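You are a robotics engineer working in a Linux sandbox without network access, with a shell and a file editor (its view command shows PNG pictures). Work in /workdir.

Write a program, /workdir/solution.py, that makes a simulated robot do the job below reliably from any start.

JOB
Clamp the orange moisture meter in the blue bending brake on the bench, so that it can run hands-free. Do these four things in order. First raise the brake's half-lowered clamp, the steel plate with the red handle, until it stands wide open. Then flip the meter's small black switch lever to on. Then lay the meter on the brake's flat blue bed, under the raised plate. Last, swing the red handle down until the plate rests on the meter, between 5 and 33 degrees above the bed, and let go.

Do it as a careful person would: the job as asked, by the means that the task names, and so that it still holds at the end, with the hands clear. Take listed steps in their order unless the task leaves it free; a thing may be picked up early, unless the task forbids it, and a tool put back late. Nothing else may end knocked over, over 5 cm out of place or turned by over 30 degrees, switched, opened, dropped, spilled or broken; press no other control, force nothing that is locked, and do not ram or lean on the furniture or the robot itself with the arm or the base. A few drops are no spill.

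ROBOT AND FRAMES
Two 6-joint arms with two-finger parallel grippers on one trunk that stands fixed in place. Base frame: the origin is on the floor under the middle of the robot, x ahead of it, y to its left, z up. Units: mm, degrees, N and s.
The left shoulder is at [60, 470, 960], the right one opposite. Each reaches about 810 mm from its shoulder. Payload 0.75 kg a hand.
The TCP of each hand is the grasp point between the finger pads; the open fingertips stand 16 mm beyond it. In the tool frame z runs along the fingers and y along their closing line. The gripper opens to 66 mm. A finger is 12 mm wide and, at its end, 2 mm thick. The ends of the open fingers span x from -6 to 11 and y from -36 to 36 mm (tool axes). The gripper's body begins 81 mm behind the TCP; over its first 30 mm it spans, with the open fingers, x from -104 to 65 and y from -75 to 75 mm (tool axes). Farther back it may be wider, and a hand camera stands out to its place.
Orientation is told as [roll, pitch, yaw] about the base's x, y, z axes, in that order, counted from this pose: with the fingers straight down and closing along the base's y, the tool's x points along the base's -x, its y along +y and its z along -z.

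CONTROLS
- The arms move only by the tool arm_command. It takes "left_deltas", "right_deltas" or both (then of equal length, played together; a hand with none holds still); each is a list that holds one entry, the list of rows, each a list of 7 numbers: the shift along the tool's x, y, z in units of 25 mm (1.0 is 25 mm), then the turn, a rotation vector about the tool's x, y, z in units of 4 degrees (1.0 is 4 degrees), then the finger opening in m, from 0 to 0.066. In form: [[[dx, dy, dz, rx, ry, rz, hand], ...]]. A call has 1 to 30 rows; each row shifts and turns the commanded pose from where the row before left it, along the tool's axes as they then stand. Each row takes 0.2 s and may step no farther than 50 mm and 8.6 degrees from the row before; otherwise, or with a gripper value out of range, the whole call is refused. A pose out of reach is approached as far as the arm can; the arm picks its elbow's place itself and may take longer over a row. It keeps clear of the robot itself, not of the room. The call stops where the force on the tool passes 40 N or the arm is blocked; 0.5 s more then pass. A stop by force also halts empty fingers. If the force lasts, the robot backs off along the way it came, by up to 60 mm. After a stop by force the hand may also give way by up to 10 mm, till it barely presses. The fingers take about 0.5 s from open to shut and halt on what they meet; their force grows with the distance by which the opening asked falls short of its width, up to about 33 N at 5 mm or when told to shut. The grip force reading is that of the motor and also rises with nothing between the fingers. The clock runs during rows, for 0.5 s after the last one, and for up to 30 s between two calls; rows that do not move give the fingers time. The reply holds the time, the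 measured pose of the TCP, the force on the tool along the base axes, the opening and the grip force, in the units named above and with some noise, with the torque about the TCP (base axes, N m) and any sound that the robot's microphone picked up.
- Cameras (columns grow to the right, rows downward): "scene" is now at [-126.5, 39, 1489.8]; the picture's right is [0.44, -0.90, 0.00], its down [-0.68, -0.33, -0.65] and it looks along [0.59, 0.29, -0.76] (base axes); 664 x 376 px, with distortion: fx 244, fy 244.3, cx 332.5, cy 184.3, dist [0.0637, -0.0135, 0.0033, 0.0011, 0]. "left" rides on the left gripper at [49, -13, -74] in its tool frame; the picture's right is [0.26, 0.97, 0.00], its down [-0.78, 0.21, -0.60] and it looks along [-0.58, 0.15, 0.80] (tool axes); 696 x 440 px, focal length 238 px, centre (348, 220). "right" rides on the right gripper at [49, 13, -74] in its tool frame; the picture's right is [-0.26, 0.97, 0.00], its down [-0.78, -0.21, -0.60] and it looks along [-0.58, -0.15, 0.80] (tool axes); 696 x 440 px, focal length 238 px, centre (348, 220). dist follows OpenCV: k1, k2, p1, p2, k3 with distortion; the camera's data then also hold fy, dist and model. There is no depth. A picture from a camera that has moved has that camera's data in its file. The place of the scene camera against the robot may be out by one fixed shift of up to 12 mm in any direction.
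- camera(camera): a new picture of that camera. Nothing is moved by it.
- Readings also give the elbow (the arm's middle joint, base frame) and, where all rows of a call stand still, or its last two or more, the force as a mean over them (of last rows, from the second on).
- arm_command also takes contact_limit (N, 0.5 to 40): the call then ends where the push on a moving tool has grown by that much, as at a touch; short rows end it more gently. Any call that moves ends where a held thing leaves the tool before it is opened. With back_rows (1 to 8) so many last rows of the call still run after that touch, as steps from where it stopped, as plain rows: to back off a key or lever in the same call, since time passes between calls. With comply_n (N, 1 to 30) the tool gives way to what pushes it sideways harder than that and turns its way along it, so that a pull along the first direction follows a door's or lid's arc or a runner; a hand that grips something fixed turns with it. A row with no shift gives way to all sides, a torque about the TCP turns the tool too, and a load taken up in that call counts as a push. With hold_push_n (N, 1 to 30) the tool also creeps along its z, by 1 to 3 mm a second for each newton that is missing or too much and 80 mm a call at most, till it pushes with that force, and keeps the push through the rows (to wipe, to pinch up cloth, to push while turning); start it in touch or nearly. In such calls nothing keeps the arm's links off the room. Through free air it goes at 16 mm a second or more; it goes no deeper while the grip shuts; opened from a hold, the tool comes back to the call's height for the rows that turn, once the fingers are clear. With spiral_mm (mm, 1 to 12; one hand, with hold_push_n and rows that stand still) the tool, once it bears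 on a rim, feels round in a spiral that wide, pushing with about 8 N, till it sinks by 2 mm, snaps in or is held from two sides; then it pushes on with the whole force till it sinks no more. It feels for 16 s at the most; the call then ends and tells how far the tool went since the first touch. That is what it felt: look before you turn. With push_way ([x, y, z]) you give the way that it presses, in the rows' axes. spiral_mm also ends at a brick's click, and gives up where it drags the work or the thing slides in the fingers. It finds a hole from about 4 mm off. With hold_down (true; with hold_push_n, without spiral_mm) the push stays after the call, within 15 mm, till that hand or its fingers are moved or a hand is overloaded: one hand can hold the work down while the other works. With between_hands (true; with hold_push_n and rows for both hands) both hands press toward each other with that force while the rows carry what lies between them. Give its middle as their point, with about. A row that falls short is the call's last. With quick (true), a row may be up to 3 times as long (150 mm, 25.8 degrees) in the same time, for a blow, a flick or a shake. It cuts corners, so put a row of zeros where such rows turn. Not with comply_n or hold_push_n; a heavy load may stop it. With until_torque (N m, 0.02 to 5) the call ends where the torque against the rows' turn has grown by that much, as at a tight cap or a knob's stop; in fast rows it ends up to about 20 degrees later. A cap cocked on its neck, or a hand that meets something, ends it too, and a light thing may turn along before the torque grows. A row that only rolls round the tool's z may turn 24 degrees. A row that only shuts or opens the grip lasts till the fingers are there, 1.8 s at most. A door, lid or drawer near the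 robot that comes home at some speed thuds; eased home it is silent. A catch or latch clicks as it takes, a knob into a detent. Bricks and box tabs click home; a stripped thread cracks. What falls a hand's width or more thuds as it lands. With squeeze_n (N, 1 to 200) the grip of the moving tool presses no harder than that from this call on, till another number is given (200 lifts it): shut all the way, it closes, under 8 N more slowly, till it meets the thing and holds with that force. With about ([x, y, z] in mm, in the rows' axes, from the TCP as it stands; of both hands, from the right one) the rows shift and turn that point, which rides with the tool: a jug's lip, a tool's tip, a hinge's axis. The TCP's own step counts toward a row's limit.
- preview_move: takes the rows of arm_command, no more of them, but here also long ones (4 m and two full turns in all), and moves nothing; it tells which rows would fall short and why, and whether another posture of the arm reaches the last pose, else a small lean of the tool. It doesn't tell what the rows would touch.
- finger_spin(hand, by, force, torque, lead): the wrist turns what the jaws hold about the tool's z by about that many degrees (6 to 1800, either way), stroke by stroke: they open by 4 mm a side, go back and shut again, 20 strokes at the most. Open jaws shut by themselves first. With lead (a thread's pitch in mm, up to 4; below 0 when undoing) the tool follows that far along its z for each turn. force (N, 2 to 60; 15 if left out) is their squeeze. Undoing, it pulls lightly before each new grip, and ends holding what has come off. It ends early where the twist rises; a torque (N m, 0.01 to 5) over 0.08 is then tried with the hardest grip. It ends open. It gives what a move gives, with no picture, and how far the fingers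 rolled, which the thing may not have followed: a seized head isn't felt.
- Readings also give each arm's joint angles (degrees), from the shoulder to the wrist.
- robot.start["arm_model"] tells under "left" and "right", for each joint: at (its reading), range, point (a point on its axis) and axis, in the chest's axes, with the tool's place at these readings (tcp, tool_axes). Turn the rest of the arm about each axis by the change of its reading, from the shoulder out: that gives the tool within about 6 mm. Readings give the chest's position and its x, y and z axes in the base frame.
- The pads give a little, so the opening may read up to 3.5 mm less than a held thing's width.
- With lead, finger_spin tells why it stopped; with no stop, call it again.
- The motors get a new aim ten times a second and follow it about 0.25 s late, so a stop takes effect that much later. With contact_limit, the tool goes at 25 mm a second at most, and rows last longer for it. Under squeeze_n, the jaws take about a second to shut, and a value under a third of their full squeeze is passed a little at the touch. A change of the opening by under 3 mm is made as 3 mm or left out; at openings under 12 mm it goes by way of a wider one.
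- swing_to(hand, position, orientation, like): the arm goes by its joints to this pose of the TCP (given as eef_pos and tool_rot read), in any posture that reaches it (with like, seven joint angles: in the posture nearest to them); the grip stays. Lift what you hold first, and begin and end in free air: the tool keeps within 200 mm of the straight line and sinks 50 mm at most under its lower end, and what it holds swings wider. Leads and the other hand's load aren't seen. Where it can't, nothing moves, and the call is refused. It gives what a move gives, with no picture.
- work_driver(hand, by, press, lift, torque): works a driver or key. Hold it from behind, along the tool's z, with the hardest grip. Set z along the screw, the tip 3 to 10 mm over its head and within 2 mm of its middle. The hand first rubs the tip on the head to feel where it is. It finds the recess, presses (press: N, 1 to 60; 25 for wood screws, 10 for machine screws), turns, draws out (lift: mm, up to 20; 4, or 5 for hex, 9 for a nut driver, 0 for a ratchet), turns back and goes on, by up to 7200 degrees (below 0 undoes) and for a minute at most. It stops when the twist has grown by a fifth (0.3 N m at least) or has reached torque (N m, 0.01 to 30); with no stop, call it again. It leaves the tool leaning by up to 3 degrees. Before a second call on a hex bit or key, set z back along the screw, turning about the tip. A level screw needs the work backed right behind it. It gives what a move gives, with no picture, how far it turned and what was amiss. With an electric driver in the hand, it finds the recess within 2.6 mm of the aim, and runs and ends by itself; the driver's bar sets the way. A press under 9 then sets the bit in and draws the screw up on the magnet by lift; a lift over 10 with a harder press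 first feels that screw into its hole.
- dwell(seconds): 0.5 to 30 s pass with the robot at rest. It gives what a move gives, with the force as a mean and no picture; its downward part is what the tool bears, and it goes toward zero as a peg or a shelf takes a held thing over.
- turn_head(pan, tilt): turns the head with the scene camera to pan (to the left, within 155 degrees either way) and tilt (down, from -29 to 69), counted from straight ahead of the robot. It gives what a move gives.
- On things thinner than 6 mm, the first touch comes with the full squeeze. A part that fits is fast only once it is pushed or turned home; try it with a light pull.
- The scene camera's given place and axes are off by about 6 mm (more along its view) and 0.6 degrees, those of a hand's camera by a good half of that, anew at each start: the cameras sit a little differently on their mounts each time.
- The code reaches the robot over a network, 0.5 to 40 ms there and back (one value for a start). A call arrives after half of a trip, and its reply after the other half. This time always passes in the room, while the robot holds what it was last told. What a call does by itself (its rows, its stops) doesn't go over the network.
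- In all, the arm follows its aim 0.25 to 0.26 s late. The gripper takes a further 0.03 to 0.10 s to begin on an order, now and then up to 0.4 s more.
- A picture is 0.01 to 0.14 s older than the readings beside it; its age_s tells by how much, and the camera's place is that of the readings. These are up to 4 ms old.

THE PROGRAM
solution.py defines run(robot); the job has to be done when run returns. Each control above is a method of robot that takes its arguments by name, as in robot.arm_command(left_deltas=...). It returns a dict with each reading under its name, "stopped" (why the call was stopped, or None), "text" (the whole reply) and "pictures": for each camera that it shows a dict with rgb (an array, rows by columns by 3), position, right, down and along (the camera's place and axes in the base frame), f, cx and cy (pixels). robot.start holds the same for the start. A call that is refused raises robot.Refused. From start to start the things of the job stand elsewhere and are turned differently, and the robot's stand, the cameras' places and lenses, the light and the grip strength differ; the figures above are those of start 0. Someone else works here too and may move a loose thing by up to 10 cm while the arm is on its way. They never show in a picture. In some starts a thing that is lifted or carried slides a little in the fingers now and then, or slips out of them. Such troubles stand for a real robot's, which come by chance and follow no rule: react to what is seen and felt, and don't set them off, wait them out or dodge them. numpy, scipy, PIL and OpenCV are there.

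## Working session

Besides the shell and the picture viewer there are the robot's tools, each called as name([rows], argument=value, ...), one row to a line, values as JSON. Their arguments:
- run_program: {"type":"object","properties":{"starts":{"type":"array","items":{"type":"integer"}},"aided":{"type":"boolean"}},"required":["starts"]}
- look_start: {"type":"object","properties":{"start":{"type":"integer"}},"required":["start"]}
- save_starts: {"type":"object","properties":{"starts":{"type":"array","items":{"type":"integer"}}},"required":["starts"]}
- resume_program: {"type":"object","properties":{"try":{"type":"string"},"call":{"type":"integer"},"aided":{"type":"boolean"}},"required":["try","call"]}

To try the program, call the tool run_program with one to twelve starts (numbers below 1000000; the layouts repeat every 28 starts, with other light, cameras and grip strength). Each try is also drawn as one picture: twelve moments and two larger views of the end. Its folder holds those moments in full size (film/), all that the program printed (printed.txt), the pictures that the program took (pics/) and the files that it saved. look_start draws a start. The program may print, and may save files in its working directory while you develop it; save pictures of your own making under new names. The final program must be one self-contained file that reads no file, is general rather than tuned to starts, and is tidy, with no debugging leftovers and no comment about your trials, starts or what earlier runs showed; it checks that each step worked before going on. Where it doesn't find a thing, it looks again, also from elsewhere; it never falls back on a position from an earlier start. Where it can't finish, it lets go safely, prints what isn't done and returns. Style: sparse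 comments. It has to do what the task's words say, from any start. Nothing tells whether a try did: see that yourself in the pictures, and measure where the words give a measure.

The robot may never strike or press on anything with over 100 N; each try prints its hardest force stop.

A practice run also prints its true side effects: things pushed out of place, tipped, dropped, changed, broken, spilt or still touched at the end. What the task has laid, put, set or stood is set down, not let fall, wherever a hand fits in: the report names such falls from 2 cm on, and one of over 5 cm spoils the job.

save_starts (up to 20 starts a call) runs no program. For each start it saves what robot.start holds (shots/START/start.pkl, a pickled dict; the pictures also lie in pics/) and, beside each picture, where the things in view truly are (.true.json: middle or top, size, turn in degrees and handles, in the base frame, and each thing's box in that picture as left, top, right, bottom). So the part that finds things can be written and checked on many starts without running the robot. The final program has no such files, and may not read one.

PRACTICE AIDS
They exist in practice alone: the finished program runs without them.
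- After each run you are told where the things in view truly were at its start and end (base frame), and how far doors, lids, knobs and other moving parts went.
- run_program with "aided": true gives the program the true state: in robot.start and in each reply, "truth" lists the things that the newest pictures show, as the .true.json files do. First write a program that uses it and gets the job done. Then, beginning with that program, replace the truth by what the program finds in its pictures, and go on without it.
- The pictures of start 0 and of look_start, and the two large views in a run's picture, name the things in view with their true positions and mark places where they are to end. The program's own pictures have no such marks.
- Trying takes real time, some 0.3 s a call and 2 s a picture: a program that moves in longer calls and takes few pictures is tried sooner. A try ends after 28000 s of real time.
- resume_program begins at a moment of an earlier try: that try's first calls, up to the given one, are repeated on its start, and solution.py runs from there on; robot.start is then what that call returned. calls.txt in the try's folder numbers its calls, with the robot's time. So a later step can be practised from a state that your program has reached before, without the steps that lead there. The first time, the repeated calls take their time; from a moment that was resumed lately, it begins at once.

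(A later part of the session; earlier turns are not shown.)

```bash
cd /workdir && ls . src dev runs && wc -l src/* && cat src/a_geo.py src/b_kin.py
```

```text
.:
dev
pics
runs
shots
solution.py
src
start0
summ.py

dev:
ba.pkl
ba.py
base.py
build.py
c1.py
cal.pkl
cal.py
e1.py
e2.py
f1.py
f2.py
f3.py
hdr.py
jl.py
kin.py
log.py
m2.py
m3.py
p1.py
pl.py
s1.py
s2.py
sheet.py
study.py
t.py
tools.py
x1.py
x2.py
xc.py

runs:
002_start1
004_start0
005_start0
006_start0
007_start0
007_start3
007_start7

src:
a_geo.py
b_kin.py
c_arm.py
d_see.py
e_find.py
f_sight.py
g_plan.py
h_job.py
  166 src/a_geo.py
   72 src/b_kin.py
  169 src/c_arm.py
  178 src/d_see.py
  123 src/e_find.py
  146 src/f_sight.py
  201 src/g_plan.py
  234 src/h_job.py
 1289 total
"""Clamp the moisture meter in the bending brake.

Lengths are in mm and angles in degrees; a pose is a 4x4 matrix in the base frame.
The brake's frame lies on the bench top under the middle of the clamp's hinge: x along the
hinge, y toward the wall. The meter's frame lies under the middle of its case: y toward the pins.
"""
import collections
import itertools

import cv2
import numpy as np
from scipy import ndimage
from scipy.sparse.csgraph import dijkstra
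from scipy.spatial.transform import Rotation

SIDES = ("left", "right")
DOWN = np.diag([-1.0, 1.0, -1.0])
UP = np.array([0.0, 0.0, 1.0])
OPEN = 66.0

BENCH_Z = 860.0
BENCH_CORNER = (-272.0, -297.0)
BED_Z = 100.0
REST_Y = -136.0
GAUGE_PINS = np.array([(-50.0, -60.0, 104.0), (50.0, -60.0, 104.0)])
HINGE_Z = 121.0
CLAMP_OPEN = 85.0
BAR = np.array([0.0, -85.0, 59.0])
BAR_HALF, BAR_RADIUS = 94.5, 7.5
CASE = np.array([28.0, 65.0, 28.0])
LEVER = np.array([0.0, -27.8, 30.0])
LEVER_OFF, LEVER_ON = -25.0, 25.0


class Trouble(Exception):
    """A step can't be done or didn't work."""


# ---------------------------------------------------------------- geometry

def unit(v):
    v = np.asarray(v, float)
    return v / np.linalg.norm(v, axis=-1, keepdims=True)


def wrap(angle):
    return (angle + 180.0) % 360.0 - 180.0


def pose(position=(0, 0, 0), axes=np.eye(3)):
    position, axes = np.asarray(position, float), np.asarray(axes, float)
    T = np.zeros(np.broadcast_shapes(position.shape[:-1], axes.shape[:-2]) + (4, 4))
    T[..., :3, :3], T[..., :3, 3], T[..., 3, 3] = axes, position, 1.0
    return T


def turn(axis, angle):
    """Rotation matrices about axis 0, 1 or 2."""
    angle = np.radians(np.asarray(angle, float))
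    i, j = (axis + 1) % 3, (axis + 2) % 3
    R = np.zeros(angle.shape + (3, 3))
    R[..., axis, axis] = 1.0
    R[..., i, i] = R[..., j, j] = np.cos(angle)
    R[..., j, i] = np.sin(angle)
    R[..., i, j] = -np.sin(angle)
    return R


def from_vector(v):
    return Rotation.from_rotvec(v, degrees=True).as_matrix()


def to_vector(R):
    return Rotation.from_matrix(R).as_rotvec(degrees=True)


def inverse(T):
    return np.linalg.inv(T)


def apply(T, points):
    return np.asarray(points, float) @ np.swapaxes(T[..., :3, :3], -1, -2) + (
        T[..., None, :3, 3] if T.ndim > 2 else T[:3, 3])


def shifted(T, by):
    return pose(by) @ T


def yaw_of(T):
    return float(np.degrees(np.arctan2(T[1, 0], T[0, 0])))


def flat_pose(x, y, z, yaw):
    return pose([x, y, z], turn(2, yaw))


def gap(A, B):
    """Distance and angle between two poses."""
    return np.linalg.norm(A[:3, 3] - B[:3, 3]), np.linalg.norm(to_vector(A[:3, :3].T @ B[:3, :3]))


def line(A, B, step=8.0):
    """Poses along the straight way from A to B, both included."""
    distance, angle = gap(A, B)
    t = np.linspace(0, 1, int(max(distance, 3 * angle) / step) + 2)[:, None]
    axes = A[:3, :3] @ from_vector(t * to_vector(A[:3, :3].T @ B[:3, :3]))
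    return pose(A[:3, 3] + t * (B[:3, 3] - A[:3, 3]), axes)


def clamp_frame(angle):
    return pose([0, 0, HINGE_Z], turn(0, -np.asarray(angle, float)))


def lever_frame(angle):
    return pose(LEVER, turn(0, -np.asarray(angle, float)))


class Boxes:
    """A set of boxes, each given by a pose and its x, y and z spans in that pose."""

    def __init__(self, items):
        self.items = list(items)
        spans = np.array([s for _, s in self.items], float).reshape(-1, 3, 2)
        self.frames = np.array([T for T, _ in self.items]) @ pose(spans.mean(2))
        self.half = np.diff(spans)[..., 0] / 2

    def __add__(self, other):
        return Boxes(self.items + other.items)

    def moved(self, T):
        return Boxes((T @ F, spans) for F, spans in self.items)

    def distance(self, points):
        flat = points.reshape(-1, 3).astype(np.float32)
        best = np.full(len(flat), np.inf, np.float32)
        for F, half in zip(inverse(self.frames).astype(np.float32), self.half.astype(np.float32)):
            d = np.abs(F[:3, :3] @ flat.T + F[:3, 3:]) - half[:, None]
            best = np.minimum(best, np.sqrt((np.maximum(d, 0) ** 2).sum(0)) + np.minimum(d.max(0), 0))
        return best.reshape(points.shape[:-1])

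    def hides(self, eye, points):
        hidden = np.zeros(len(points), bool)
        for F, half in zip(inverse(self.frames), self.half - 0.4):
            start = apply(F, eye)
            way = apply(F, points) - start + 1e-9
            a, b = (-half - start) / way, (half - start) / way
            enter, leave = np.minimum(a, b).max(1), np.maximum(a, b).min(1)
            hidden |= (enter < leave) & (enter < 1) & (leave > 0)
        return hidden


def boxes(spans, T=np.eye(4)):
    return Boxes((T, s) for s in spans)


BRAKE_BODY = boxes([(-130, 130, -133, 13, 6, 100), (-130, 130, -197, -137.5, 89, 100),
                    (-130, -111.5, -14, 14, 100, 133), (111.5, 130, -14, 14, 100, 133),
                    (-155, -135, -147, -115.5, 6, 84), (135, 155, -147, -115.5, 6, 84),
                    (-169.5, 169.5, -155, 50, 0, 6)])
CLAMP_PLATE = boxes([(-105, 105, -130, -73, -18, -7), (-103, -85, -94, 0, -7, 7.5), (85, 103, -94, 0, -7, 7.5)])
CLAMP_HANDLE = boxes([(-102, 102, -92.5, -77.5, 51.5, 66.5), (-102, -87, -92.5, -77.5, 7, 52), (87, 102, -92.5, -77.5, 7, 52)])
SURROUNDINGS = boxes([(-272, 1200, -297, 545, -200, 0), (-245, -202, 84, 176, 0, 640), (-252, 1200, 123, 140, 0, 700),
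                      (-165, 1200, -20, 125, 408, 570), (135, 190, -295, -110, 90, 140), (-120, 1200, 140, 545, 0, 600)])
ROBOT_STAND = boxes([(-400, 160, -620, 620, 700, 890), (-400, -80, -200, 200, 890, 1700)])
METER_SOLID = boxes([(-28, 28, -65, 65, 0, 28), (-8, 8, -43, -12, 28, 57)])


# ---------------------------------------------------------------- arm model

HAND_SPHERES = 25
FINGERTIPS = [0, 1, 2, 6, 7, 8]


def hand_spheres(side, opening):
    """Centres and radii, in the tool frame, of spheres that cover the hand."""
    mirror = 1 if side == "right" else -1
    finger = [(-1, 1, 12, 4.5), (6, 1, 12, 4.5), (1, 3, 0, 8), (-1, 7, -17, 14), (-4, 13, -40, 21), (-5, 14, -62, 25)]
    balls = [(x, way * (opening / 2 + y), z, r) for way in (-1, 1) for x, y, z, r in finger]
    balls += [(x, y, -96, 26) for x in (-20, 10) for y in (-50, -17, 17, 50)]
    balls += [(52, 13 * mirror, -80, 20), (-78, 0, -119, 40), (-42, 0, -128, 27), (0, 0, -135, 40), (0, 0, -168, 40)]
    balls = np.array(balls, float)
    return balls[:, :3], balls[:, 3]


class Kinematics:
    """One arm: base turn, shoulder, elbow and a spherical wrist that is kept bent one way."""

    def __init__(self, start, side):
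        model = start["arm_model"][side]
        points = np.array(model["point"]) + start["chest position"]
        upper = points[3] - points[1]
        self.side = side
        self.mirror = np.sign(model["axis"][0][2])
        self.shoulder = points[1]
        self.upper = np.linalg.norm(upper)
        self.fore = np.linalg.norm(points[5] - points[3])
        self.hand = np.linalg.norm(np.array(model["tcp"]) - model["point"][5])
        self.crank = np.degrees(np.arctan2((upper @ turn(2, self.mirror * model["at"][0]))[0], upper[2])) - model["at"][1]
        self.low, self.high = (np.delete(model["range"], 2, 0) + [6, -6]).T
        self.low[2], self.low[4] = 20.0, 14.0

    def links(self, q):
        """Elbow, wrist and tool pose at joint angles q (..., 6)."""
        q = np.moveaxis(np.asarray(q, float), -1, 0)
        base = turn(2, self.mirror * q[0])
        elbow = self.shoulder + self.upper * (base @ turn(1, q[1] + self.crank))[..., 2]
        fore = base @ turn(1, q[1] + q[2])
        wrist = elbow + self.fore * fore[..., 2]
        axes = fore @ turn(2, self.mirror * q[3]) @ turn(1, q[4]) @ turn(2, self.mirror * q[5])
        return elbow, wrist, pose(wrist + self.hand * axes[..., 2], axes)

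    def tool(self, q):
        return self.links(q)[2]

    def solve(self, T):
        """Joint angles for tool poses T, and the least room they leave to a joint limit."""
        w = T[..., :3, 3] - self.hand * T[..., :3, 2] - self.shoulder
        reach = np.linalg.norm(w, axis=-1)
        heading = np.degrees(np.arctan2(w[..., 1], w[..., 0]))
        bend = np.arccos(np.clip((reach ** 2 - self.upper ** 2 - self.fore ** 2) / (2 * self.upper * self.fore), -1, 1))
        lean = np.degrees(np.arccos(w[..., 2] / reach)
                          - np.arctan2(self.fore * np.sin(bend), self.upper + self.fore * np.cos(bend)))
        bend = np.degrees(bend)
        W = np.swapaxes(turn(2, heading) @ turn(1, lean + bend), -1, -2) @ T[..., :3, :3]
        wrist = np.degrees([np.arctan2(W[..., 1, 2], W[..., 0, 2]), np.arccos(np.clip(W[..., 2, 2], -1, 1)),
                            np.arctan2(W[..., 2, 1], -W[..., 2, 0])])
        q = np.stack([self.mirror * heading, lean - self.crank, bend + self.crank,
                      self.mirror * wrist[0], wrist[1], self.mirror * wrist[2]], -1)
        return q, np.minimum(q - self.low, self.high - q).min(-1)

    def spheres(self, q, opening):
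        elbow, wrist, T = self.links(q)
        centres, radii = hand_spheres(self.side, opening)
        links = [wrist + t * (elbow - wrist) for t in np.linspace(0, 1, 8)]
        links += [elbow + t * (self.shoulder - elbow) for t in (0.2, 0.4, 0.6)]
        return (np.concatenate([apply(T, centres), np.stack(links, -2)], -2),
                np.r_[radii, 45, 45, 45, 38, 38, 42, 55, 62, 55, 40, 40])
```

```bash
cd /workdir && cat src/c_arm.py src/d_see.py
```

```text
# ---------------------------------------------------------------- motion

MM_PER_DEGREE = np.array([9.0, 10.0, 8.0, 3.5, 4.0, 2.0])
# Where each joint comes to rest against its aim, after turning backward and forward.
JOINT_LAG = np.array([[0.3, 1.8, 0.4, 0.2, 0.6, 0.25], [-0.2, 0.1, -0.6, -0.2, 0.1, -0.2]])
LAG_SHARED = np.array([0.0, 0.0, 0.0, 0.8, 0.8, 0.5])


def route(start, goal, scale, limits, clearance, margin):
    """Shortest path through a random road map that keeps its distance. scale turns states into mm."""
    ends = clearance(np.array([start, goal]))
    rng = np.random.default_rng(0)

    def leg(a, b):
        return np.linspace(a, b, int(np.linalg.norm((b - a) * scale) / 10) + 2)

    def free(states, margin):
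        away = np.linalg.norm((states[:, None] - [start, goal]) * scale, axis=2)
        return clearance(states) >= np.minimum(margin, (ends - 3 + 0.08 * away).min(1))

    if free(leg(start, goal), margin).all():
        return leg(start, goal)
    size = 40 + 0.1 * np.linalg.norm((goal - start) * scale)
    for count, spread, margin in ((200, size, margin), (400, 1.7 * size, margin), (700, 2.4 * size, 0.6 * margin)):
        nodes = start + rng.random((count, 1)) * (goal - start) + rng.normal(size=(count, len(scale))) * spread / scale
        nodes = np.clip(nodes, *limits)
        nodes = np.vstack([start, goal, nodes[free(nodes, margin + 2)]])
        cost = np.linalg.norm((nodes[:, None] - nodes) * scale, axis=2) ** 1.2
        checked = set()
        for _ in range(200):
            before = dijkstra(cost, indices=1, return_predecessors=True)[1]
            if before[0] < 0:
                break
            chain = [0]
            while chain[-1] != 1:
                chain.append(before[chain[-1]])
            legs = list(zip(chain, chain[1:]))
            for a, b in legs:
                if (a, b) not in checked:
                    if not free(leg(nodes[a], nodes[b]), margin).all():
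                        cost[a, b] = cost[b, a] = 0
                        break
                    checked.add((a, b))
            else:
                return np.vstack([leg(nodes[a], nodes[b]) for a, b in legs])
    return None


class Arm:
    """Moves one arm along joint paths, making up for the friction and sag of its joints."""

    def __init__(self, rig, side):
        self.rig, self.side = rig, side
        self.kin = Kinematics(rig.state, side)
        self.aim = self.q
        self.lag = JOINT_LAG.copy()
        self.forward = np.ones(6, bool)
        self.grip = OPEN
        self.shift, self.twist = np.zeros(3), np.eye(3)

    def reading(self, name):
        return self.rig.state[f"{self.side}_{name}"]

    @property
    def q(self):
        return np.delete(self.reading("joint angles"), 2)

    @property
    def read_pose(self):
        axes = Rotation.from_euler("xyz", self.reading("tool_rot"), degrees=True).as_matrix() @ DOWN
        return pose(self.reading("eef_pos"), axes)

    @property
    def pose(self):
        """The tool's pose as corrected by the last look through its camera."""
        T = self.read_pose
        return pose(T[:3, 3] + self.shift, self.twist @ T[:3, :3])

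    def solve(self, T):
        return self.kin.solve(pose(T[..., :3, 3] - self.shift, self.twist.T @ T[..., :3, :3]))

    def spheres(self, q, opening):
        centres, radii = self.kin.spheres(q, opening)
        tcp = self.kin.tool(q)[..., None, :3, 3]
        centres[..., :HAND_SPHERES, :] = tcp + (centres[..., :HAND_SPHERES, :] - tcp) @ self.twist.T
        return centres + self.shift, radii

    def send(self, aims, rest=0):
        """Command these joint angles, a row each; tells why the arm stopped short, if it did."""
        poses = self.kin.tool(np.vstack([self.aim, *aims]))
        rows = []
        for step in inverse(poses[:-1]) @ poses[1:]:
            distance, angle = gap(np.eye(4), step)
            parts = line(np.eye(4), step, 24.0) if distance > 48 or angle > 8.2 else [np.eye(4), step]
            for a, b in zip(parts, parts[1:]):
                d = inverse(a) @ b
                rows.append([*d[:3, 3] / 25, *to_vector(d[:3, :3]) / 4])
        rows = [[*map(float, row), self.grip / 1000] for row in rows + [[0] * 6] * rest]
        for i in range(0, len(rows), 30):
            reply = self.rig.call("arm_command", **{f"{self.side}_deltas": [rows[i:i + 30]]})
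            stop = reply["stopped"] or next((key for key in reply if "out of reach" in key), None)
            if stop:
                self.aim = self.q
                return stop
        self.aim = np.vstack([self.aim, *aims])[-1]
        return None

    def follow(self, path, pace, free=True, start=None):
        """Run along a joint path by `pace` mm a row. Only a run through free air teaches the lag."""
        path = np.vstack([self.q if start is None else start, path])
        run = np.r_[0, np.cumsum(np.linalg.norm(np.diff(path, axis=0) * MM_PER_DEGREE, axis=1))]
        stations = np.linspace(0, run[-1], int(run[-1] / pace) + 2)
        path = np.stack([np.interp(stations, run, joint) for joint in path.T], 1)
        aims, extreme = [], path[0]
        for q in path[1:]:
            moves = (np.abs(q - extreme) * MM_PER_DEGREE > 0.7) | ((q > extreme) == self.forward)
            self.forward = np.where(moves, q > extreme, self.forward)
            extreme = np.where(moves, q, extreme)
            aims.append(q - np.where(self.forward, self.lag[1], self.lag[0]))
        stop = self.send(aims, rest=int(free))
        if free and not stop:
            miss = self.q - path[-1]
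            self.lag += miss * np.where([~self.forward, self.forward], 1.0, LAG_SHARED)
            self.lag = np.clip(self.lag, JOINT_LAG - 2.5, JOINT_LAG + 2.5)
            self.lag[0] = np.maximum(self.lag[0], self.lag[1])
        return stop

    def trace(self, poses, pace, free=True, start=None):
        """Run along tool poses."""
        path, room = self.solve(poses)
        if room.min() < -5.5 or np.abs(np.diff(np.vstack([self.q, path]), axis=0)).max() > 40:
            raise Trouble(f"the {self.side} arm can't reach")
        return self.follow(path, pace, free, None if start is None else self.solve(start)[0])

    def straight(self, goal, pace=14.0, free=True, within=None):
        """Move the tool straight to a pose, and trim till it is `within` so many mm of it."""
        stop = self.trace(line(self.pose, goal)[1:], pace, free)
        for _ in range(3):
            if stop or within is None or max(gap(self.pose, goal)) < within:
                break
            stop = self.trace(goal[None], pace, free)
        return stop

    def relax(self):
        """Take the push out of the joints."""
        self.send([self.q - self.lag.mean(0)])

        self.grip = opening
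        self.send([], rest=5)
        return self.reading("opening")


class Rig:
    """The robot with its latest readings."""

    def __init__(self, robot):
        self.robot, self.state = robot, dict(robot.start)
        self.arms = {side: Arm(self, side) for side in SIDES}

    def call(self, name, **arguments):
        reply = getattr(self.robot, name)(**arguments)
        self.state.update(reply)
        return reply

    def picture(self, camera):
        return self.call("camera", camera=camera)["pictures"][camera]


# ---------------------------------------------------------------- pictures

class View:
    """A picture with its camera, and the colour maps that edges are sought in."""

    def __init__(self, picture):
        u, _, vt = np.linalg.svd(np.array([picture["right"], picture["down"], picture["along"]], float).T)
        self.camera = pose(picture["position"], u @ vt)
        self.focus = np.array([picture["f"], picture.get("fy", picture["f"])])
        self.centre = np.array([picture["cx"], picture["cy"]])
        self.dist = np.array(picture.get("dist", np.zeros(5)), float)
        self.rgb = cv2.GaussianBlur(np.asarray(picture["rgb"], np.float32), (0, 0), 0.7)
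        self.size = np.array(self.rgb.shape[1::-1])
        self.blocked = np.zeros(self.rgb.shape[:2], np.uint8)
        r, g, b = np.moveaxis(np.log(self.rgb + 12), 2, 0)
        root = np.sqrt(self.rgb + 4)
        self.maps = {"any": np.dstack([g, 2 * (b - r)]) / 0.25,
                     "light": g / 0.25,
                     "blue": (b - r) / 0.25,
                     "red": (r - g - np.abs(g - b)) / 0.2,
                     "orange": (root[..., 0] - root[..., 1]) / 0.6}

    def project(self, points):
        """Pixels of points given in the camera's frame."""
        xy = points[..., :2] / np.maximum(points[..., 2:], 1.0)
        x, y = np.moveaxis(np.clip(xy, -1.9, 1.9), -1, 0)
        k1, k2, p1, p2, k3 = self.dist
        r2 = x * x + y * y
        radial = 1 + r2 * (k1 + r2 * (k2 + r2 * k3))
        bent = [x * radial + 2 * p1 * x * y + p2 * (r2 + 2 * x * x), y * radial + p1 * (r2 + 2 * y * y) + 2 * p2 * x * y]
        return np.stack(bent, -1) * self.focus + self.centre

    def on_plane(self, pixels, height):
        """Where the rays through these pixels meet a level plane."""
        K = np.array([[self.focus[0], 0, self.centre[0]], [0, self.focus[1], self.centre[1]], [0, 0, 1]])
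        xy = cv2.undistortPoints(np.asarray(pixels, float).reshape(-1, 1, 2), K, self.dist)[:, 0]
        rays = np.c_[xy, np.ones(len(xy))] @ self.camera[:3, :3].T
        return self.camera[:3, 3] + rays * (height - self.camera[2, 3]) / np.minimum(rays[:, 2:], -1e-3)

    def shows(self, pixels):
        inside = ((pixels > 4) & (pixels < self.size - 5)).all(-1)
        x, y = np.moveaxis(np.clip(pixels, 0, self.size - 1).astype(int), -1, 0)
        return inside & (self.blocked[y, x] == 0)

    def sample(self, image, pixels):
        flat = pixels.reshape(-1, pixels.shape[-2], 2).astype(np.float32)
        out = cv2.remap(image, flat, None, cv2.INTER_LINEAR, borderMode=cv2.BORDER_REPLICATE)
        return out.reshape(pixels.shape[:-1] + (-1,))

    def edges(self, kind, pixels, normals, reach, keep=5):
        """Offsets along the normals, and strengths, of the clearest steps down in a colour map."""
        offsets = np.arange(-reach - 1.5, reach + 1.6, 0.5)
        spots = pixels[:, None] + offsets[:, None] * normals[:, None]
        colour = self.sample(self.maps[kind], spots)
        step = colour[:, :-4] - colour[:, 4:]
        step = np.linalg.norm(step, axis=2) if kind == "any" else step[..., 0]
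        a, b, c = step[:, :-2], step[:, 1:-1], step[:, 2:]
        offsets = offsets[3:-3] + 0.25 * (c - a) / np.maximum(2 * b - a - c, 1e-6)
        strength = np.where((b >= a) & (b > c) & (b > 0.2) & self.shows(spots[:, 3:-3]), np.tanh(b), 0)
        best = np.argsort(-strength, axis=1)[:, :keep]
        return np.take_along_axis(np.clip(offsets, -99, 99), best, 1), np.take_along_axis(strength, best, 1)


# An outline gives, for an eye in its own frame, points with their tangent steps and outward directions.

def segment(a, b, outward, step):
    a, b = np.asarray(a, float), np.asarray(b, float)
    count = max(1, int(np.linalg.norm(b - a) / step))
    points = a + (np.arange(count)[:, None] + 0.5) / count * (b - a)
    return np.stack(np.broadcast_arrays(points, (b - a) / count, outward), 1)


def box_edges(solid, step):
    parts = []
    for F, half in zip(solid.frames, solid.half):
        for axis, s, t in itertools.product(range(3), (-1, 1), (-1, 1)):
            side, along = np.roll([0, s, t], axis), np.roll([1, 0, 0], axis)
            parts.append(segment(*apply(F, [(side - along) * half, (side + along) * half]), F[:3, :3] @ side, step))
    return np.concatenate(parts)


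def frame_edges(x, y0, y1, z, way, step):
    corners = np.array([(-x, y0, z), (x, y0, z), (x, y1, z), (-x, y1, z)], float)
    return np.concatenate([segment(a, b, way * unit(np.cross(b - a, UP)), step)
                           for a, b in zip(corners, np.roll(corners, -1, 0))])


def sharp(edges):
    return lambda eye: edges


def rounded(edges, radius):
    """The silhouette of tubes round these edges; of only their outer quarter, where they have an outside."""
    centre, step, outward = np.moveaxis(edges, 1, 0)
    tangent = unit(step)

    def outline(eye):
        toward = eye - centre
        toward -= tangent * (toward * tangent).sum(1, keepdims=True)
        lean = np.minimum(radius / np.linalg.norm(toward, axis=1, keepdims=True), 1)
        normals = [lean * unit(toward) + way * np.sqrt(1 - lean ** 2) * np.cross(tangent, unit(toward)) for way in (-1, 1)]
        return np.concatenate([np.stack([centre + radius * n, step, n], 1)[(n * outward).min(1) >= 0] for n in normals])
    return outline


class Fit:
    """Finds the values at which the outlines of some things lie on a picture's edges.

    things maps a name to (outline, colour map) pairs. arrange(values) gives the camera's pose and
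    each thing's pose; solids maps names to the boxes that hide what lies behind them.
    """

    def __init__(self, view, things, solids, arrange, start, spread, reach=30, guesses=150):
        self.view, self.things, self.solids, self.arrange = view, things, solids, arrange
        self.start, self.spread = np.array(start, float), np.array(spread, float)
        self.values = self.start.copy()
        rng = np.random.default_rng(0)
        rounds = ((reach, guesses, 1.0, (reach / 5, reach / 8, 3, 2, 1.5)), (reach / 3, guesses // 5, 0.25, (3, 2, 1.5, 1.2)),
                  (4, 1, 0, (1.5, 1.2, 1.0)), (3, 1, 0, (1.0, 1.0)))
        for reach, count, scatter, blurs in rounds:
            trials = rng.normal(size=(max(count, 1), len(self.spread))) * scatter
            trials[0] = 0
            self.refine(reach, trials, blurs)

    def gather(self, reach):
        view = self.view
        camera, poses = self.arrange(self.values)
        nudged = [self.arrange(self.values + 0.01 * d) for d in np.diag(self.spread)]
        solid = [item for name, boxes in self.solids.items() for item in boxes.moved(poses[name]).items]
        found = []
        for name, outlines in self.things.items():
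            T = inverse(camera) @ poses[name]
            for outline, kind in outlines:
                point, step, outward = np.moveaxis(outline(inverse(T)[:3, 3]), 1, 0)
                seen = view.shows(view.project(apply(T, point))) & (apply(T, point)[:, 2] > 25)
                if solid:
                    seen &= ~Boxes(solid).hides(camera[:3, 3], apply(poses[name], point))
                if not seen.any():
                    continue
                point, step, outward = point[seen], step[seen], outward[seen]
                pixel = view.project(apply(T, point))
                along = view.project(apply(T, point + step)) - pixel
                normal = unit(along[:, ::-1] * [1, -1] + 1e-9)
                normal *= np.sign(((view.project(apply(T, point + outward)) - pixel) * normal).sum(1) + 1e-9)[:, None]
                slope = [((view.project(apply(inverse(c) @ p[name], point)) - pixel) * normal).sum(1) * 100 for c, p in nudged]
                weight = np.minimum(np.linalg.norm(along, axis=1) / 4, 1.5)
                found.append((np.full(len(point), name), pixel, weight, np.transpose(slope), *view.edges(kind, pixel, normal, reach)))
        return [np.concatenate(column) for column in zip(*found)]

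    def refine(self, reach, trials, blurs):
        self.seen, self.matched = dict.fromkeys(self.things, 0.0), dict.fromkeys(self.things, 0.0)
        self.score, self.doubt = 0.0, self.spread
        found = self.gather(reach)
        if not found:
            return
        names, self.pixels, weight, slope, offsets, strengths = found
        gone = (self.values - self.start) / self.spread
        for blur in (*blurs, blurs[-1]):
            likely = strengths * np.exp(-0.5 * ((offsets - (trials @ slope.T)[..., None]) / blur) ** 2)
            target, match = offsets[np.arange(len(offsets)), likely.argmax(2)], likely.max(2) * weight
            score = 0.4 * match.sum(1) - 0.5 * ((trials + gone) ** 2).sum(1)
            pull = match[..., None] * slope / blur ** 2
            information = np.swapaxes(pull, 1, 2) @ slope + np.eye(len(gone))
            trials = np.linalg.solve(information, ((pull * target[..., None]).sum(1) - gone)[..., None])[..., 0]
        best = score.argmax()
        self.values = self.values + trials[best] * self.spread
        self.score = score[best]
        self.doubt = np.sqrt(np.diag(np.linalg.inv(information[best]))) * self.spread
        for name in self.things:
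            self.seen[name], self.matched[name] = weight[names == name].sum(), match[best, names == name].sum()

    def share(self, name):
        return self.matched[name] / max(self.seen[name], 1e-6)

    def clear(self, name, length=40.0, share=0.5):
        return self.seen[name] > length and self.share(name) > share
```

```bash
cd /workdir && cat src/e_find.py src/f_sight.py
```

```text
# ---------------------------------------------------------------- shapes

FINGER = np.array([(8.6, 33.2, 16.0), (-1.3, 33.0, 16.0), (-20.0, 37.7, -40.0), (17.4, 49.4, -25.0)])


def finger_corners(opening):
    """Each finger's two tip corners, then a point on its inner edge and one on its outer ridge."""
    return [(FINGER + [0, (opening - OPEN) / 2, 0]) * [1, way, 1] for way in (-1, 1)]


def finger_outline():
    return sharp(np.concatenate([
        part for a, b, c, d in finger_corners(OPEN)
        for part in (segment(a, b, UP, 2), segment(b, c, [-1, 0, 0], 3), segment(a, d, [0, np.sign(a[1]), 0.5], 2))]))


def case_outline(step):
    edges = box_edges(boxes([(-20.5, 20.5, -57.5, 57.5, 0, 20.5)]), step)
    top = rounded(edges[edges[:, 0, 2] > 20.4], 7.5)
    seam = frame_edges(CASE[0], -CASE[1], CASE[1], 12.0, 1, step)
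    facing = seam[:, 2].copy()
    seam[:, 2] = -UP
    return lambda eye: np.concatenate([top(eye), seam[(unit(eye - seam[:, 0]) * facing).sum(1) > 0.12]])


def paddle_outline():
    silhouette = rounded(box_edges(boxes([(-4.4, 4.4, -0.3, 0.3, 4, 28)]), 1.5), 3.0)
    return lambda eye: silhouette(eye) * np.array([1, 1, -1])[:, None]


def handle_outline(step):
    x, (_, y, z) = BAR_HALF, BAR
    tubes = [((15 - x, y, z), (x - 15, y, z)), ((-x, y, 14), (-x, y, z - 14)), ((x, y, 14), (x, y, z - 14))]
    return rounded(np.concatenate([segment(a, b, np.zeros(3), step) for a, b in tubes]), BAR_RADIUS)


OUTLINES = {
    "brake": [(sharp(box_edges(Boxes(BRAKE_BODY.items[:6]), 5)), "any")],
    "clamp": [(sharp(box_edges(CLAMP_PLATE, 6)), "any"), (handle_outline(3), "red")],
    "meter": [(case_outline(2.5), "orange")],
    "display": [(sharp(frame_edges(23.8, 15.8, 44.8, 28.4, -1, 2)), "orange")]}
SOLIDS = {"brake": BRAKE_BODY + Boxes(SURROUNDINGS.items[1:]),
          "clamp": CLAMP_PLATE + Boxes((T, np.add(spans, [2.3, -2.3] * 3)) for T, spans in CLAMP_HANDLE.items),
          "meter": boxes([(-23, 23, -60, 60, 0, 27)])}


# ---------------------------------------------------------------- searching

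def colour_at(view, image, points):
    """A map's values at points of the room, and which of these the picture shows."""
    local = apply(inverse(view.camera), points.reshape(-1, 3)).reshape(points.shape)
    pixels = view.project(local)
    return view.sample(image, pixels)[..., 0], view.shows(pixels) & (local[..., 2] > 25)


def search_brake(view):
    """The place and clamp angle at which the bed looks bluest and the handle reddest."""
    blue, red = (np.clip(view.maps[kind] / 2, 0, 1) for kind in ("blue", "red"))
    bed = np.array([(x, y, BED_Z) for x in (-118, -60, 0, 60, 118) for y in (-187, -150, -115)], float)
    beside = np.array([(x, -212, BED_Z) for x in (-110, -55, 0, 55, 110)] + [(x, -175, BED_Z) for x in (-150, 150)], float)
    bar = BAR + np.outer(np.linspace(-80, 80, 5), [1, 0, 0])
    x, y, yaw = np.mgrid[330:900:8, -250:520:8, -24:25:8].reshape(3, -1)
    places = pose(np.c_[x, y, np.full(len(x), BENCH_Z)], turn(2, yaw))

    def mean(image, points):
        chunks = [np.prod(colour_at(view, image, apply(part, points)), 0).mean(1)
                  for part in np.array_split(places, len(places) // 20000 + 1)]
        return np.concatenate(chunks)

    score = mean(blue, bed) - 0.7 * mean(blue, beside)
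    keep = np.argsort(-score)[:400]
    places, score = places[keep], score[keep]
    angles = np.arange(0.0, 86.0, 5.0)
    total = score + 0.4 * np.array([mean(cv2.dilate(red, np.ones((3, 3))), apply(clamp_frame(a), bar)) for a in angles])
    i, j = np.unravel_index(total.argmax(), total.shape)
    return places[j], angles[i], total[i, j]


def search_meter(view, brake, count=3):
    """The likeliest poses of an orange case with a grey display on the bench or on the bed."""
    root = np.sqrt(view.rgb + 4)
    orange = np.clip(np.minimum(root[..., 0] - root[..., 1], 2 * (root[..., 1] - root[..., 2])), 0, 3.5)
    cell = 3.0
    y, x = np.mgrid[-380:140:cell, -360:330:cell]
    v, u = np.mgrid[-30:31, -30:31] * cell
    walls = SOLIDS["brake"].moved(brake)
    found = []
    for level, allowed in ((0.0, (x > -290) & (y > -315) & ((np.abs(x) > 140) | (y < -150))),
                           (BED_Z, (np.abs(x) < 145) & (y > -215) & (y < -20))):
        points = apply(brake, np.dstack([x, y, np.full(x.shape, level + 24)]))
        colour, seen = colour_at(view, orange, points)
        seen = (seen & ~walls.hides(view.camera[:3, 3], points.reshape(-1, 3)).reshape(x.shape)).astype(np.float32)

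        def mean(mask):
            mask = mask.astype(np.float32) / mask.sum()
            share = cv2.filter2D(seen, -1, mask)
            return cv2.filter2D(colour * seen, -1, mask) / np.maximum(share, 1e-3), share

        for yaw in range(-180, 180, 8):
            across, along, _ = np.moveaxis(np.dstack([u, v, 0 * u]) @ turn(2, yaw), 2, 0)
            inside = (np.abs(across) < 26) & (np.abs(along) < 63)
            around = (np.abs(across) < 46) & (np.abs(along) < 83) & ((np.abs(across) > 33) | (np.abs(along) > 70))
            (case, shown), (rim, _) = mean(inside & (np.abs(along - 30) > 17)), mean(around)
            display, display_shown = mean((np.abs(across) < 20) & (np.abs(along - 30) < 11))
            score = (case - rim + 0.3 * (case - display) * display_shown) * np.minimum(shown / 0.8, 1) * allowed
            i = np.unravel_index(score.argmax(), score.shape)
            found.append((score[i], brake @ flat_pose(x[i], y[i], level, yaw)))
    best = []
    for score, T in sorted(found, key=lambda item: -item[0]):
        if score > 0.45 and all(gap(T, other)[0] > 25 or gap(T, other)[1] > 40 for _, other in best):
            best.append((score, T))
    return best[:count]


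def nudged(T, values):
    """A pose shifted by three values and turned by three more about its own origin."""
    return pose(T[:3, 3] + values[:3], from_vector(values[3:6]) @ T[:3, :3])


def slid(T, values):
    return pose(T[:3, 3] + [values[0], values[1], values[2]], turn(2, values[3]) @ T[:3, :3])


class Sight:
    """What is known of the brake and the meter. The brake, once found, anchors all cameras."""

    def __init__(self, rig):
        self.rig = rig
        self.brake = self.angle = self.meter = None
        self.lever = LEVER_OFF
        self.looked_from = {}
        self.scene_error = np.zeros(6)
        self.mounts = {}

    def places(self, angle, meter):
        places = {"brake": self.brake, "clamp": self.brake @ clamp_frame(angle)}
        return places if meter is None else {**places, "meter": meter, "display": meter}

    def calibrate(self, arm, picture):
        """Find how a hand's camera sits on its mount from the open fingers in its picture."""
        view = View(picture)
        given = inverse(arm.read_pose) @ view.camera
        fit = Fit(view, {"fingers": [(finger_outline(), "any")]}, {},
                  lambda v: (nudged(given, v), {"fingers": np.eye(4)}), np.zeros(6), [3.5] * 3 + [0.3] * 3, 40, 400)
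        if fit.share("fingers") > self.mounts.get(arm.side, (0, None))[0]:
            self.mounts[arm.side] = fit.share("fingers"), nudged(given, fit.values)

    def hand_view(self, arm):
        picture = self.rig.picture(arm.side)
        if self.mounts[arm.side][0] < 0.8 and arm.reading("opening") > OPEN - 1:
            self.calibrate(arm, picture)
        view, mount = View(picture), self.mounts[arm.side][1]
        view.camera = arm.pose @ mount
        for corners in finger_corners(arm.reading("opening")):
            a, b, c, d = view.project(apply(inverse(mount), corners))
            wedge = [d + 900 * unit(d - a) - [0, 200], d, a, b, b + 900 * unit(c - b), [a[0] + 2000 * np.sign(d[0] - a[0]), 900]]
            cv2.fillPoly(view.blocked, [np.int32(wedge)], 1)
        view.blocked = cv2.dilate(view.blocked, np.ones((7, 7)))
        self.block_arms(view, [other for other in self.rig.arms.values() if other is not arm])
        return view

    def scene_view(self):
        view = View(self.rig.picture("scene"))
        view.camera = nudged(view.camera, self.scene_error)
        self.block_arms(view, self.rig.arms.values())
        return view

    @staticmethod
    def block_arms(view, arms):
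        for arm in arms:
            centres, radii = arm.spheres(arm.q, arm.reading("opening"))
            centres = apply(inverse(view.camera), centres)
            for centre, radius in zip(centres, radii):
                if centre[2] > radius + 10 and np.abs(centre[:2]).max() < 1.9 * centre[2]:
                    size = view.focus[0] * radius / centre[2]
                    cv2.circle(view.blocked, tuple(map(int, view.project(centre))), int(size), 1, -1)

    def find_brake(self, view):
        guess, angle, score = search_brake(view)
        fit = Fit(view, {name: OUTLINES[name] for name in ("brake", "clamp")}, {name: SOLIDS[name] for name in ("brake", "clamp")},
                  lambda v: (shifted(view.camera, [0, 0, v[5]]), {"brake": slid(guess, v), "clamp": slid(guess, v) @ clamp_frame(v[4])}),
                  [0, 0, 0, 0, angle, 0], [10, 10, 3, 4, 5, 7], 14)
        if score < 0.5 or min(fit.share("brake"), fit.share("clamp")) < 0.45:
            return False
        self.brake, self.angle = slid(guess, fit.values), fit.values[4]
        self.scene_error[2] += fit.values[5]
        view.camera = shifted(view.camera, [0, 0, fit.values[5]])
        return True

    def match(self, view, pivot, camera_spread, angle_spread, meter, meter_spread, held=False, reach=30, guesses=200):
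        """Fit the camera's error about a pivot, the clamp's angle and the meter's pose at once."""
        centre = apply(inverse(meter), pivot) if held else np.zeros(3)

        def arrange(v):
            error = nudged(pose(pivot), v) @ pose(-pivot)
            moved = None if meter is None else meter @ nudged(pose(centre), v[7:]) @ pose(-centre)
            return error @ view.camera, self.places(v[6], error @ moved if held else moved)

        names = self.places(0, meter)
        fit = Fit(view, {name: OUTLINES[name] for name in names}, {name: SOLIDS[name] for name in names if name in SOLIDS},
                  arrange, np.r_[np.zeros(6), self.angle, np.zeros(6)],
                  np.r_[np.repeat(camera_spread, 3), angle_spread, meter_spread], reach, guesses)
        fit.camera, places = arrange(fit.values)
        fit.angle, fit.meter = fit.values[6], places.get("meter")
        fit.meter_clear = meter is not None and fit.clear("meter", 12, 0.4) and fit.clear("display", 5, 0.5)
        return fit

    def search(self, view, camera_spread=(1, 0.2)):
        """The best fit among the places where a view seems to show the meter, or None."""
        fits = [self.match(view, view.camera[:3, 3], camera_spread, 0.5, guess, (5, 5, 0.3, 0.1, 0.1, 6), reach=16, guesses=100)
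                for _, guess in search_meter(view, self.brake)]
        return max((fit for fit in fits if fit.meter_clear), default=None,
                   key=lambda fit: (fit.matched["meter"] + fit.matched["display"]) * fit.share("display"))

    def lay_flat(self, meter):
        """A lying meter's pose, put level on the bed or the bench."""
        level = BED_Z if meter[2, 3] - self.brake[2, 3] > BED_Z / 2 else 0.0
        return flat_pose(*meter[:2, 3], self.brake[2, 3] + level, yaw_of(meter))

    def survey(self, view):
        """Update the clamp and the meter from a view of the scene camera; tells whether it shows the meter."""
        fit = self.match(view, view.camera[:3, 3], (3, 0.5), 3, None, np.ones(6), reach=12)
        if fit.clear("brake"):
            view.camera = fit.camera
        if fit.clear("clamp"):
            self.angle = fit.angle
        fit = self.search(view)
        if fit:
            self.meter = self.lay_flat(fit.meter)
        return bool(fit)

    def look(self, arm, held=None, angle_spread=0.3, seek=True):
        """Correct an arm's pose, and what its camera shows, from one picture. held is the meter's pose in the hand."""
        view = self.hand_view(arm)
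        travel = np.linalg.norm((arm.q - self.looked_from.get(arm.side, 1e3)) * MM_PER_DEGREE)
        spread = min(2 + 0.02 * travel, 10), min(0.7 + 0.005 * travel, 2.5)
        meter = self.meter if held is None else arm.pose @ held
        freedom = (4, 4, 0.3, 0.1, 0.1, 3) if held is None else (1.5, 4, 3, 4, 1, 1.5)
        for wider in (1, 2.2):
            fit = self.match(view, arm.pose[:3, 3], np.multiply(spread, min(wider, 1.6)), angle_spread, meter,
                             np.multiply(freedom, wider), held is not None, 30 * wider, int(200 * wider ** 2))
            if fit.meter_clear or (fit.clear("brake") and not seek):
                break
        if seek and held is None and not fit.meter_clear:
            if fit.clear("brake"):
                view.camera, spread = fit.camera, (1.5, 0.4)
            fit = self.search(view, spread) or fit
        if fit.clear("brake") or (fit.meter_clear and held is None):
            tool = fit.camera @ inverse(self.mounts[arm.side][1])
            arm.shift, arm.twist = tool[:3, 3] - arm.read_pose[:3, 3], tool[:3, :3] @ arm.read_pose[:3, :3].T
            self.looked_from[arm.side] = arm.q
        if fit.clear("clamp", 40, 0.35):
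            self.angle = fit.angle
        if fit.meter_clear:
            relative = arm.pose @ self.mounts[arm.side][1] @ inverse(fit.camera) @ fit.meter
            self.meter = relative if held is not None else self.lay_flat(relative)
        fit.lever = self.read_lever(view, fit) if fit.meter_clear else None
        return fit

    def read_lever(self, view, fit):
        """The lever's angle where the view shows it clearly, else None."""
        things = {"lever": [(paddle_outline(), "orange")]}
        fits = [Fit(view, things, {}, lambda v: (fit.camera, {"lever": fit.meter @ pose(v[1:]) @ lever_frame(v[0])}),
                    [angle, 0, 0, 0], [5, 0.5, 0.5, 0.5], 9, 20) for angle in (LEVER_OFF, -8, 8, LEVER_ON)]
        best = max(fits, key=lambda fit: fit.share("lever"))
        fit.levers = fits
        return best.values[0] if best.clear("lever", 5, 0.45) else None
```

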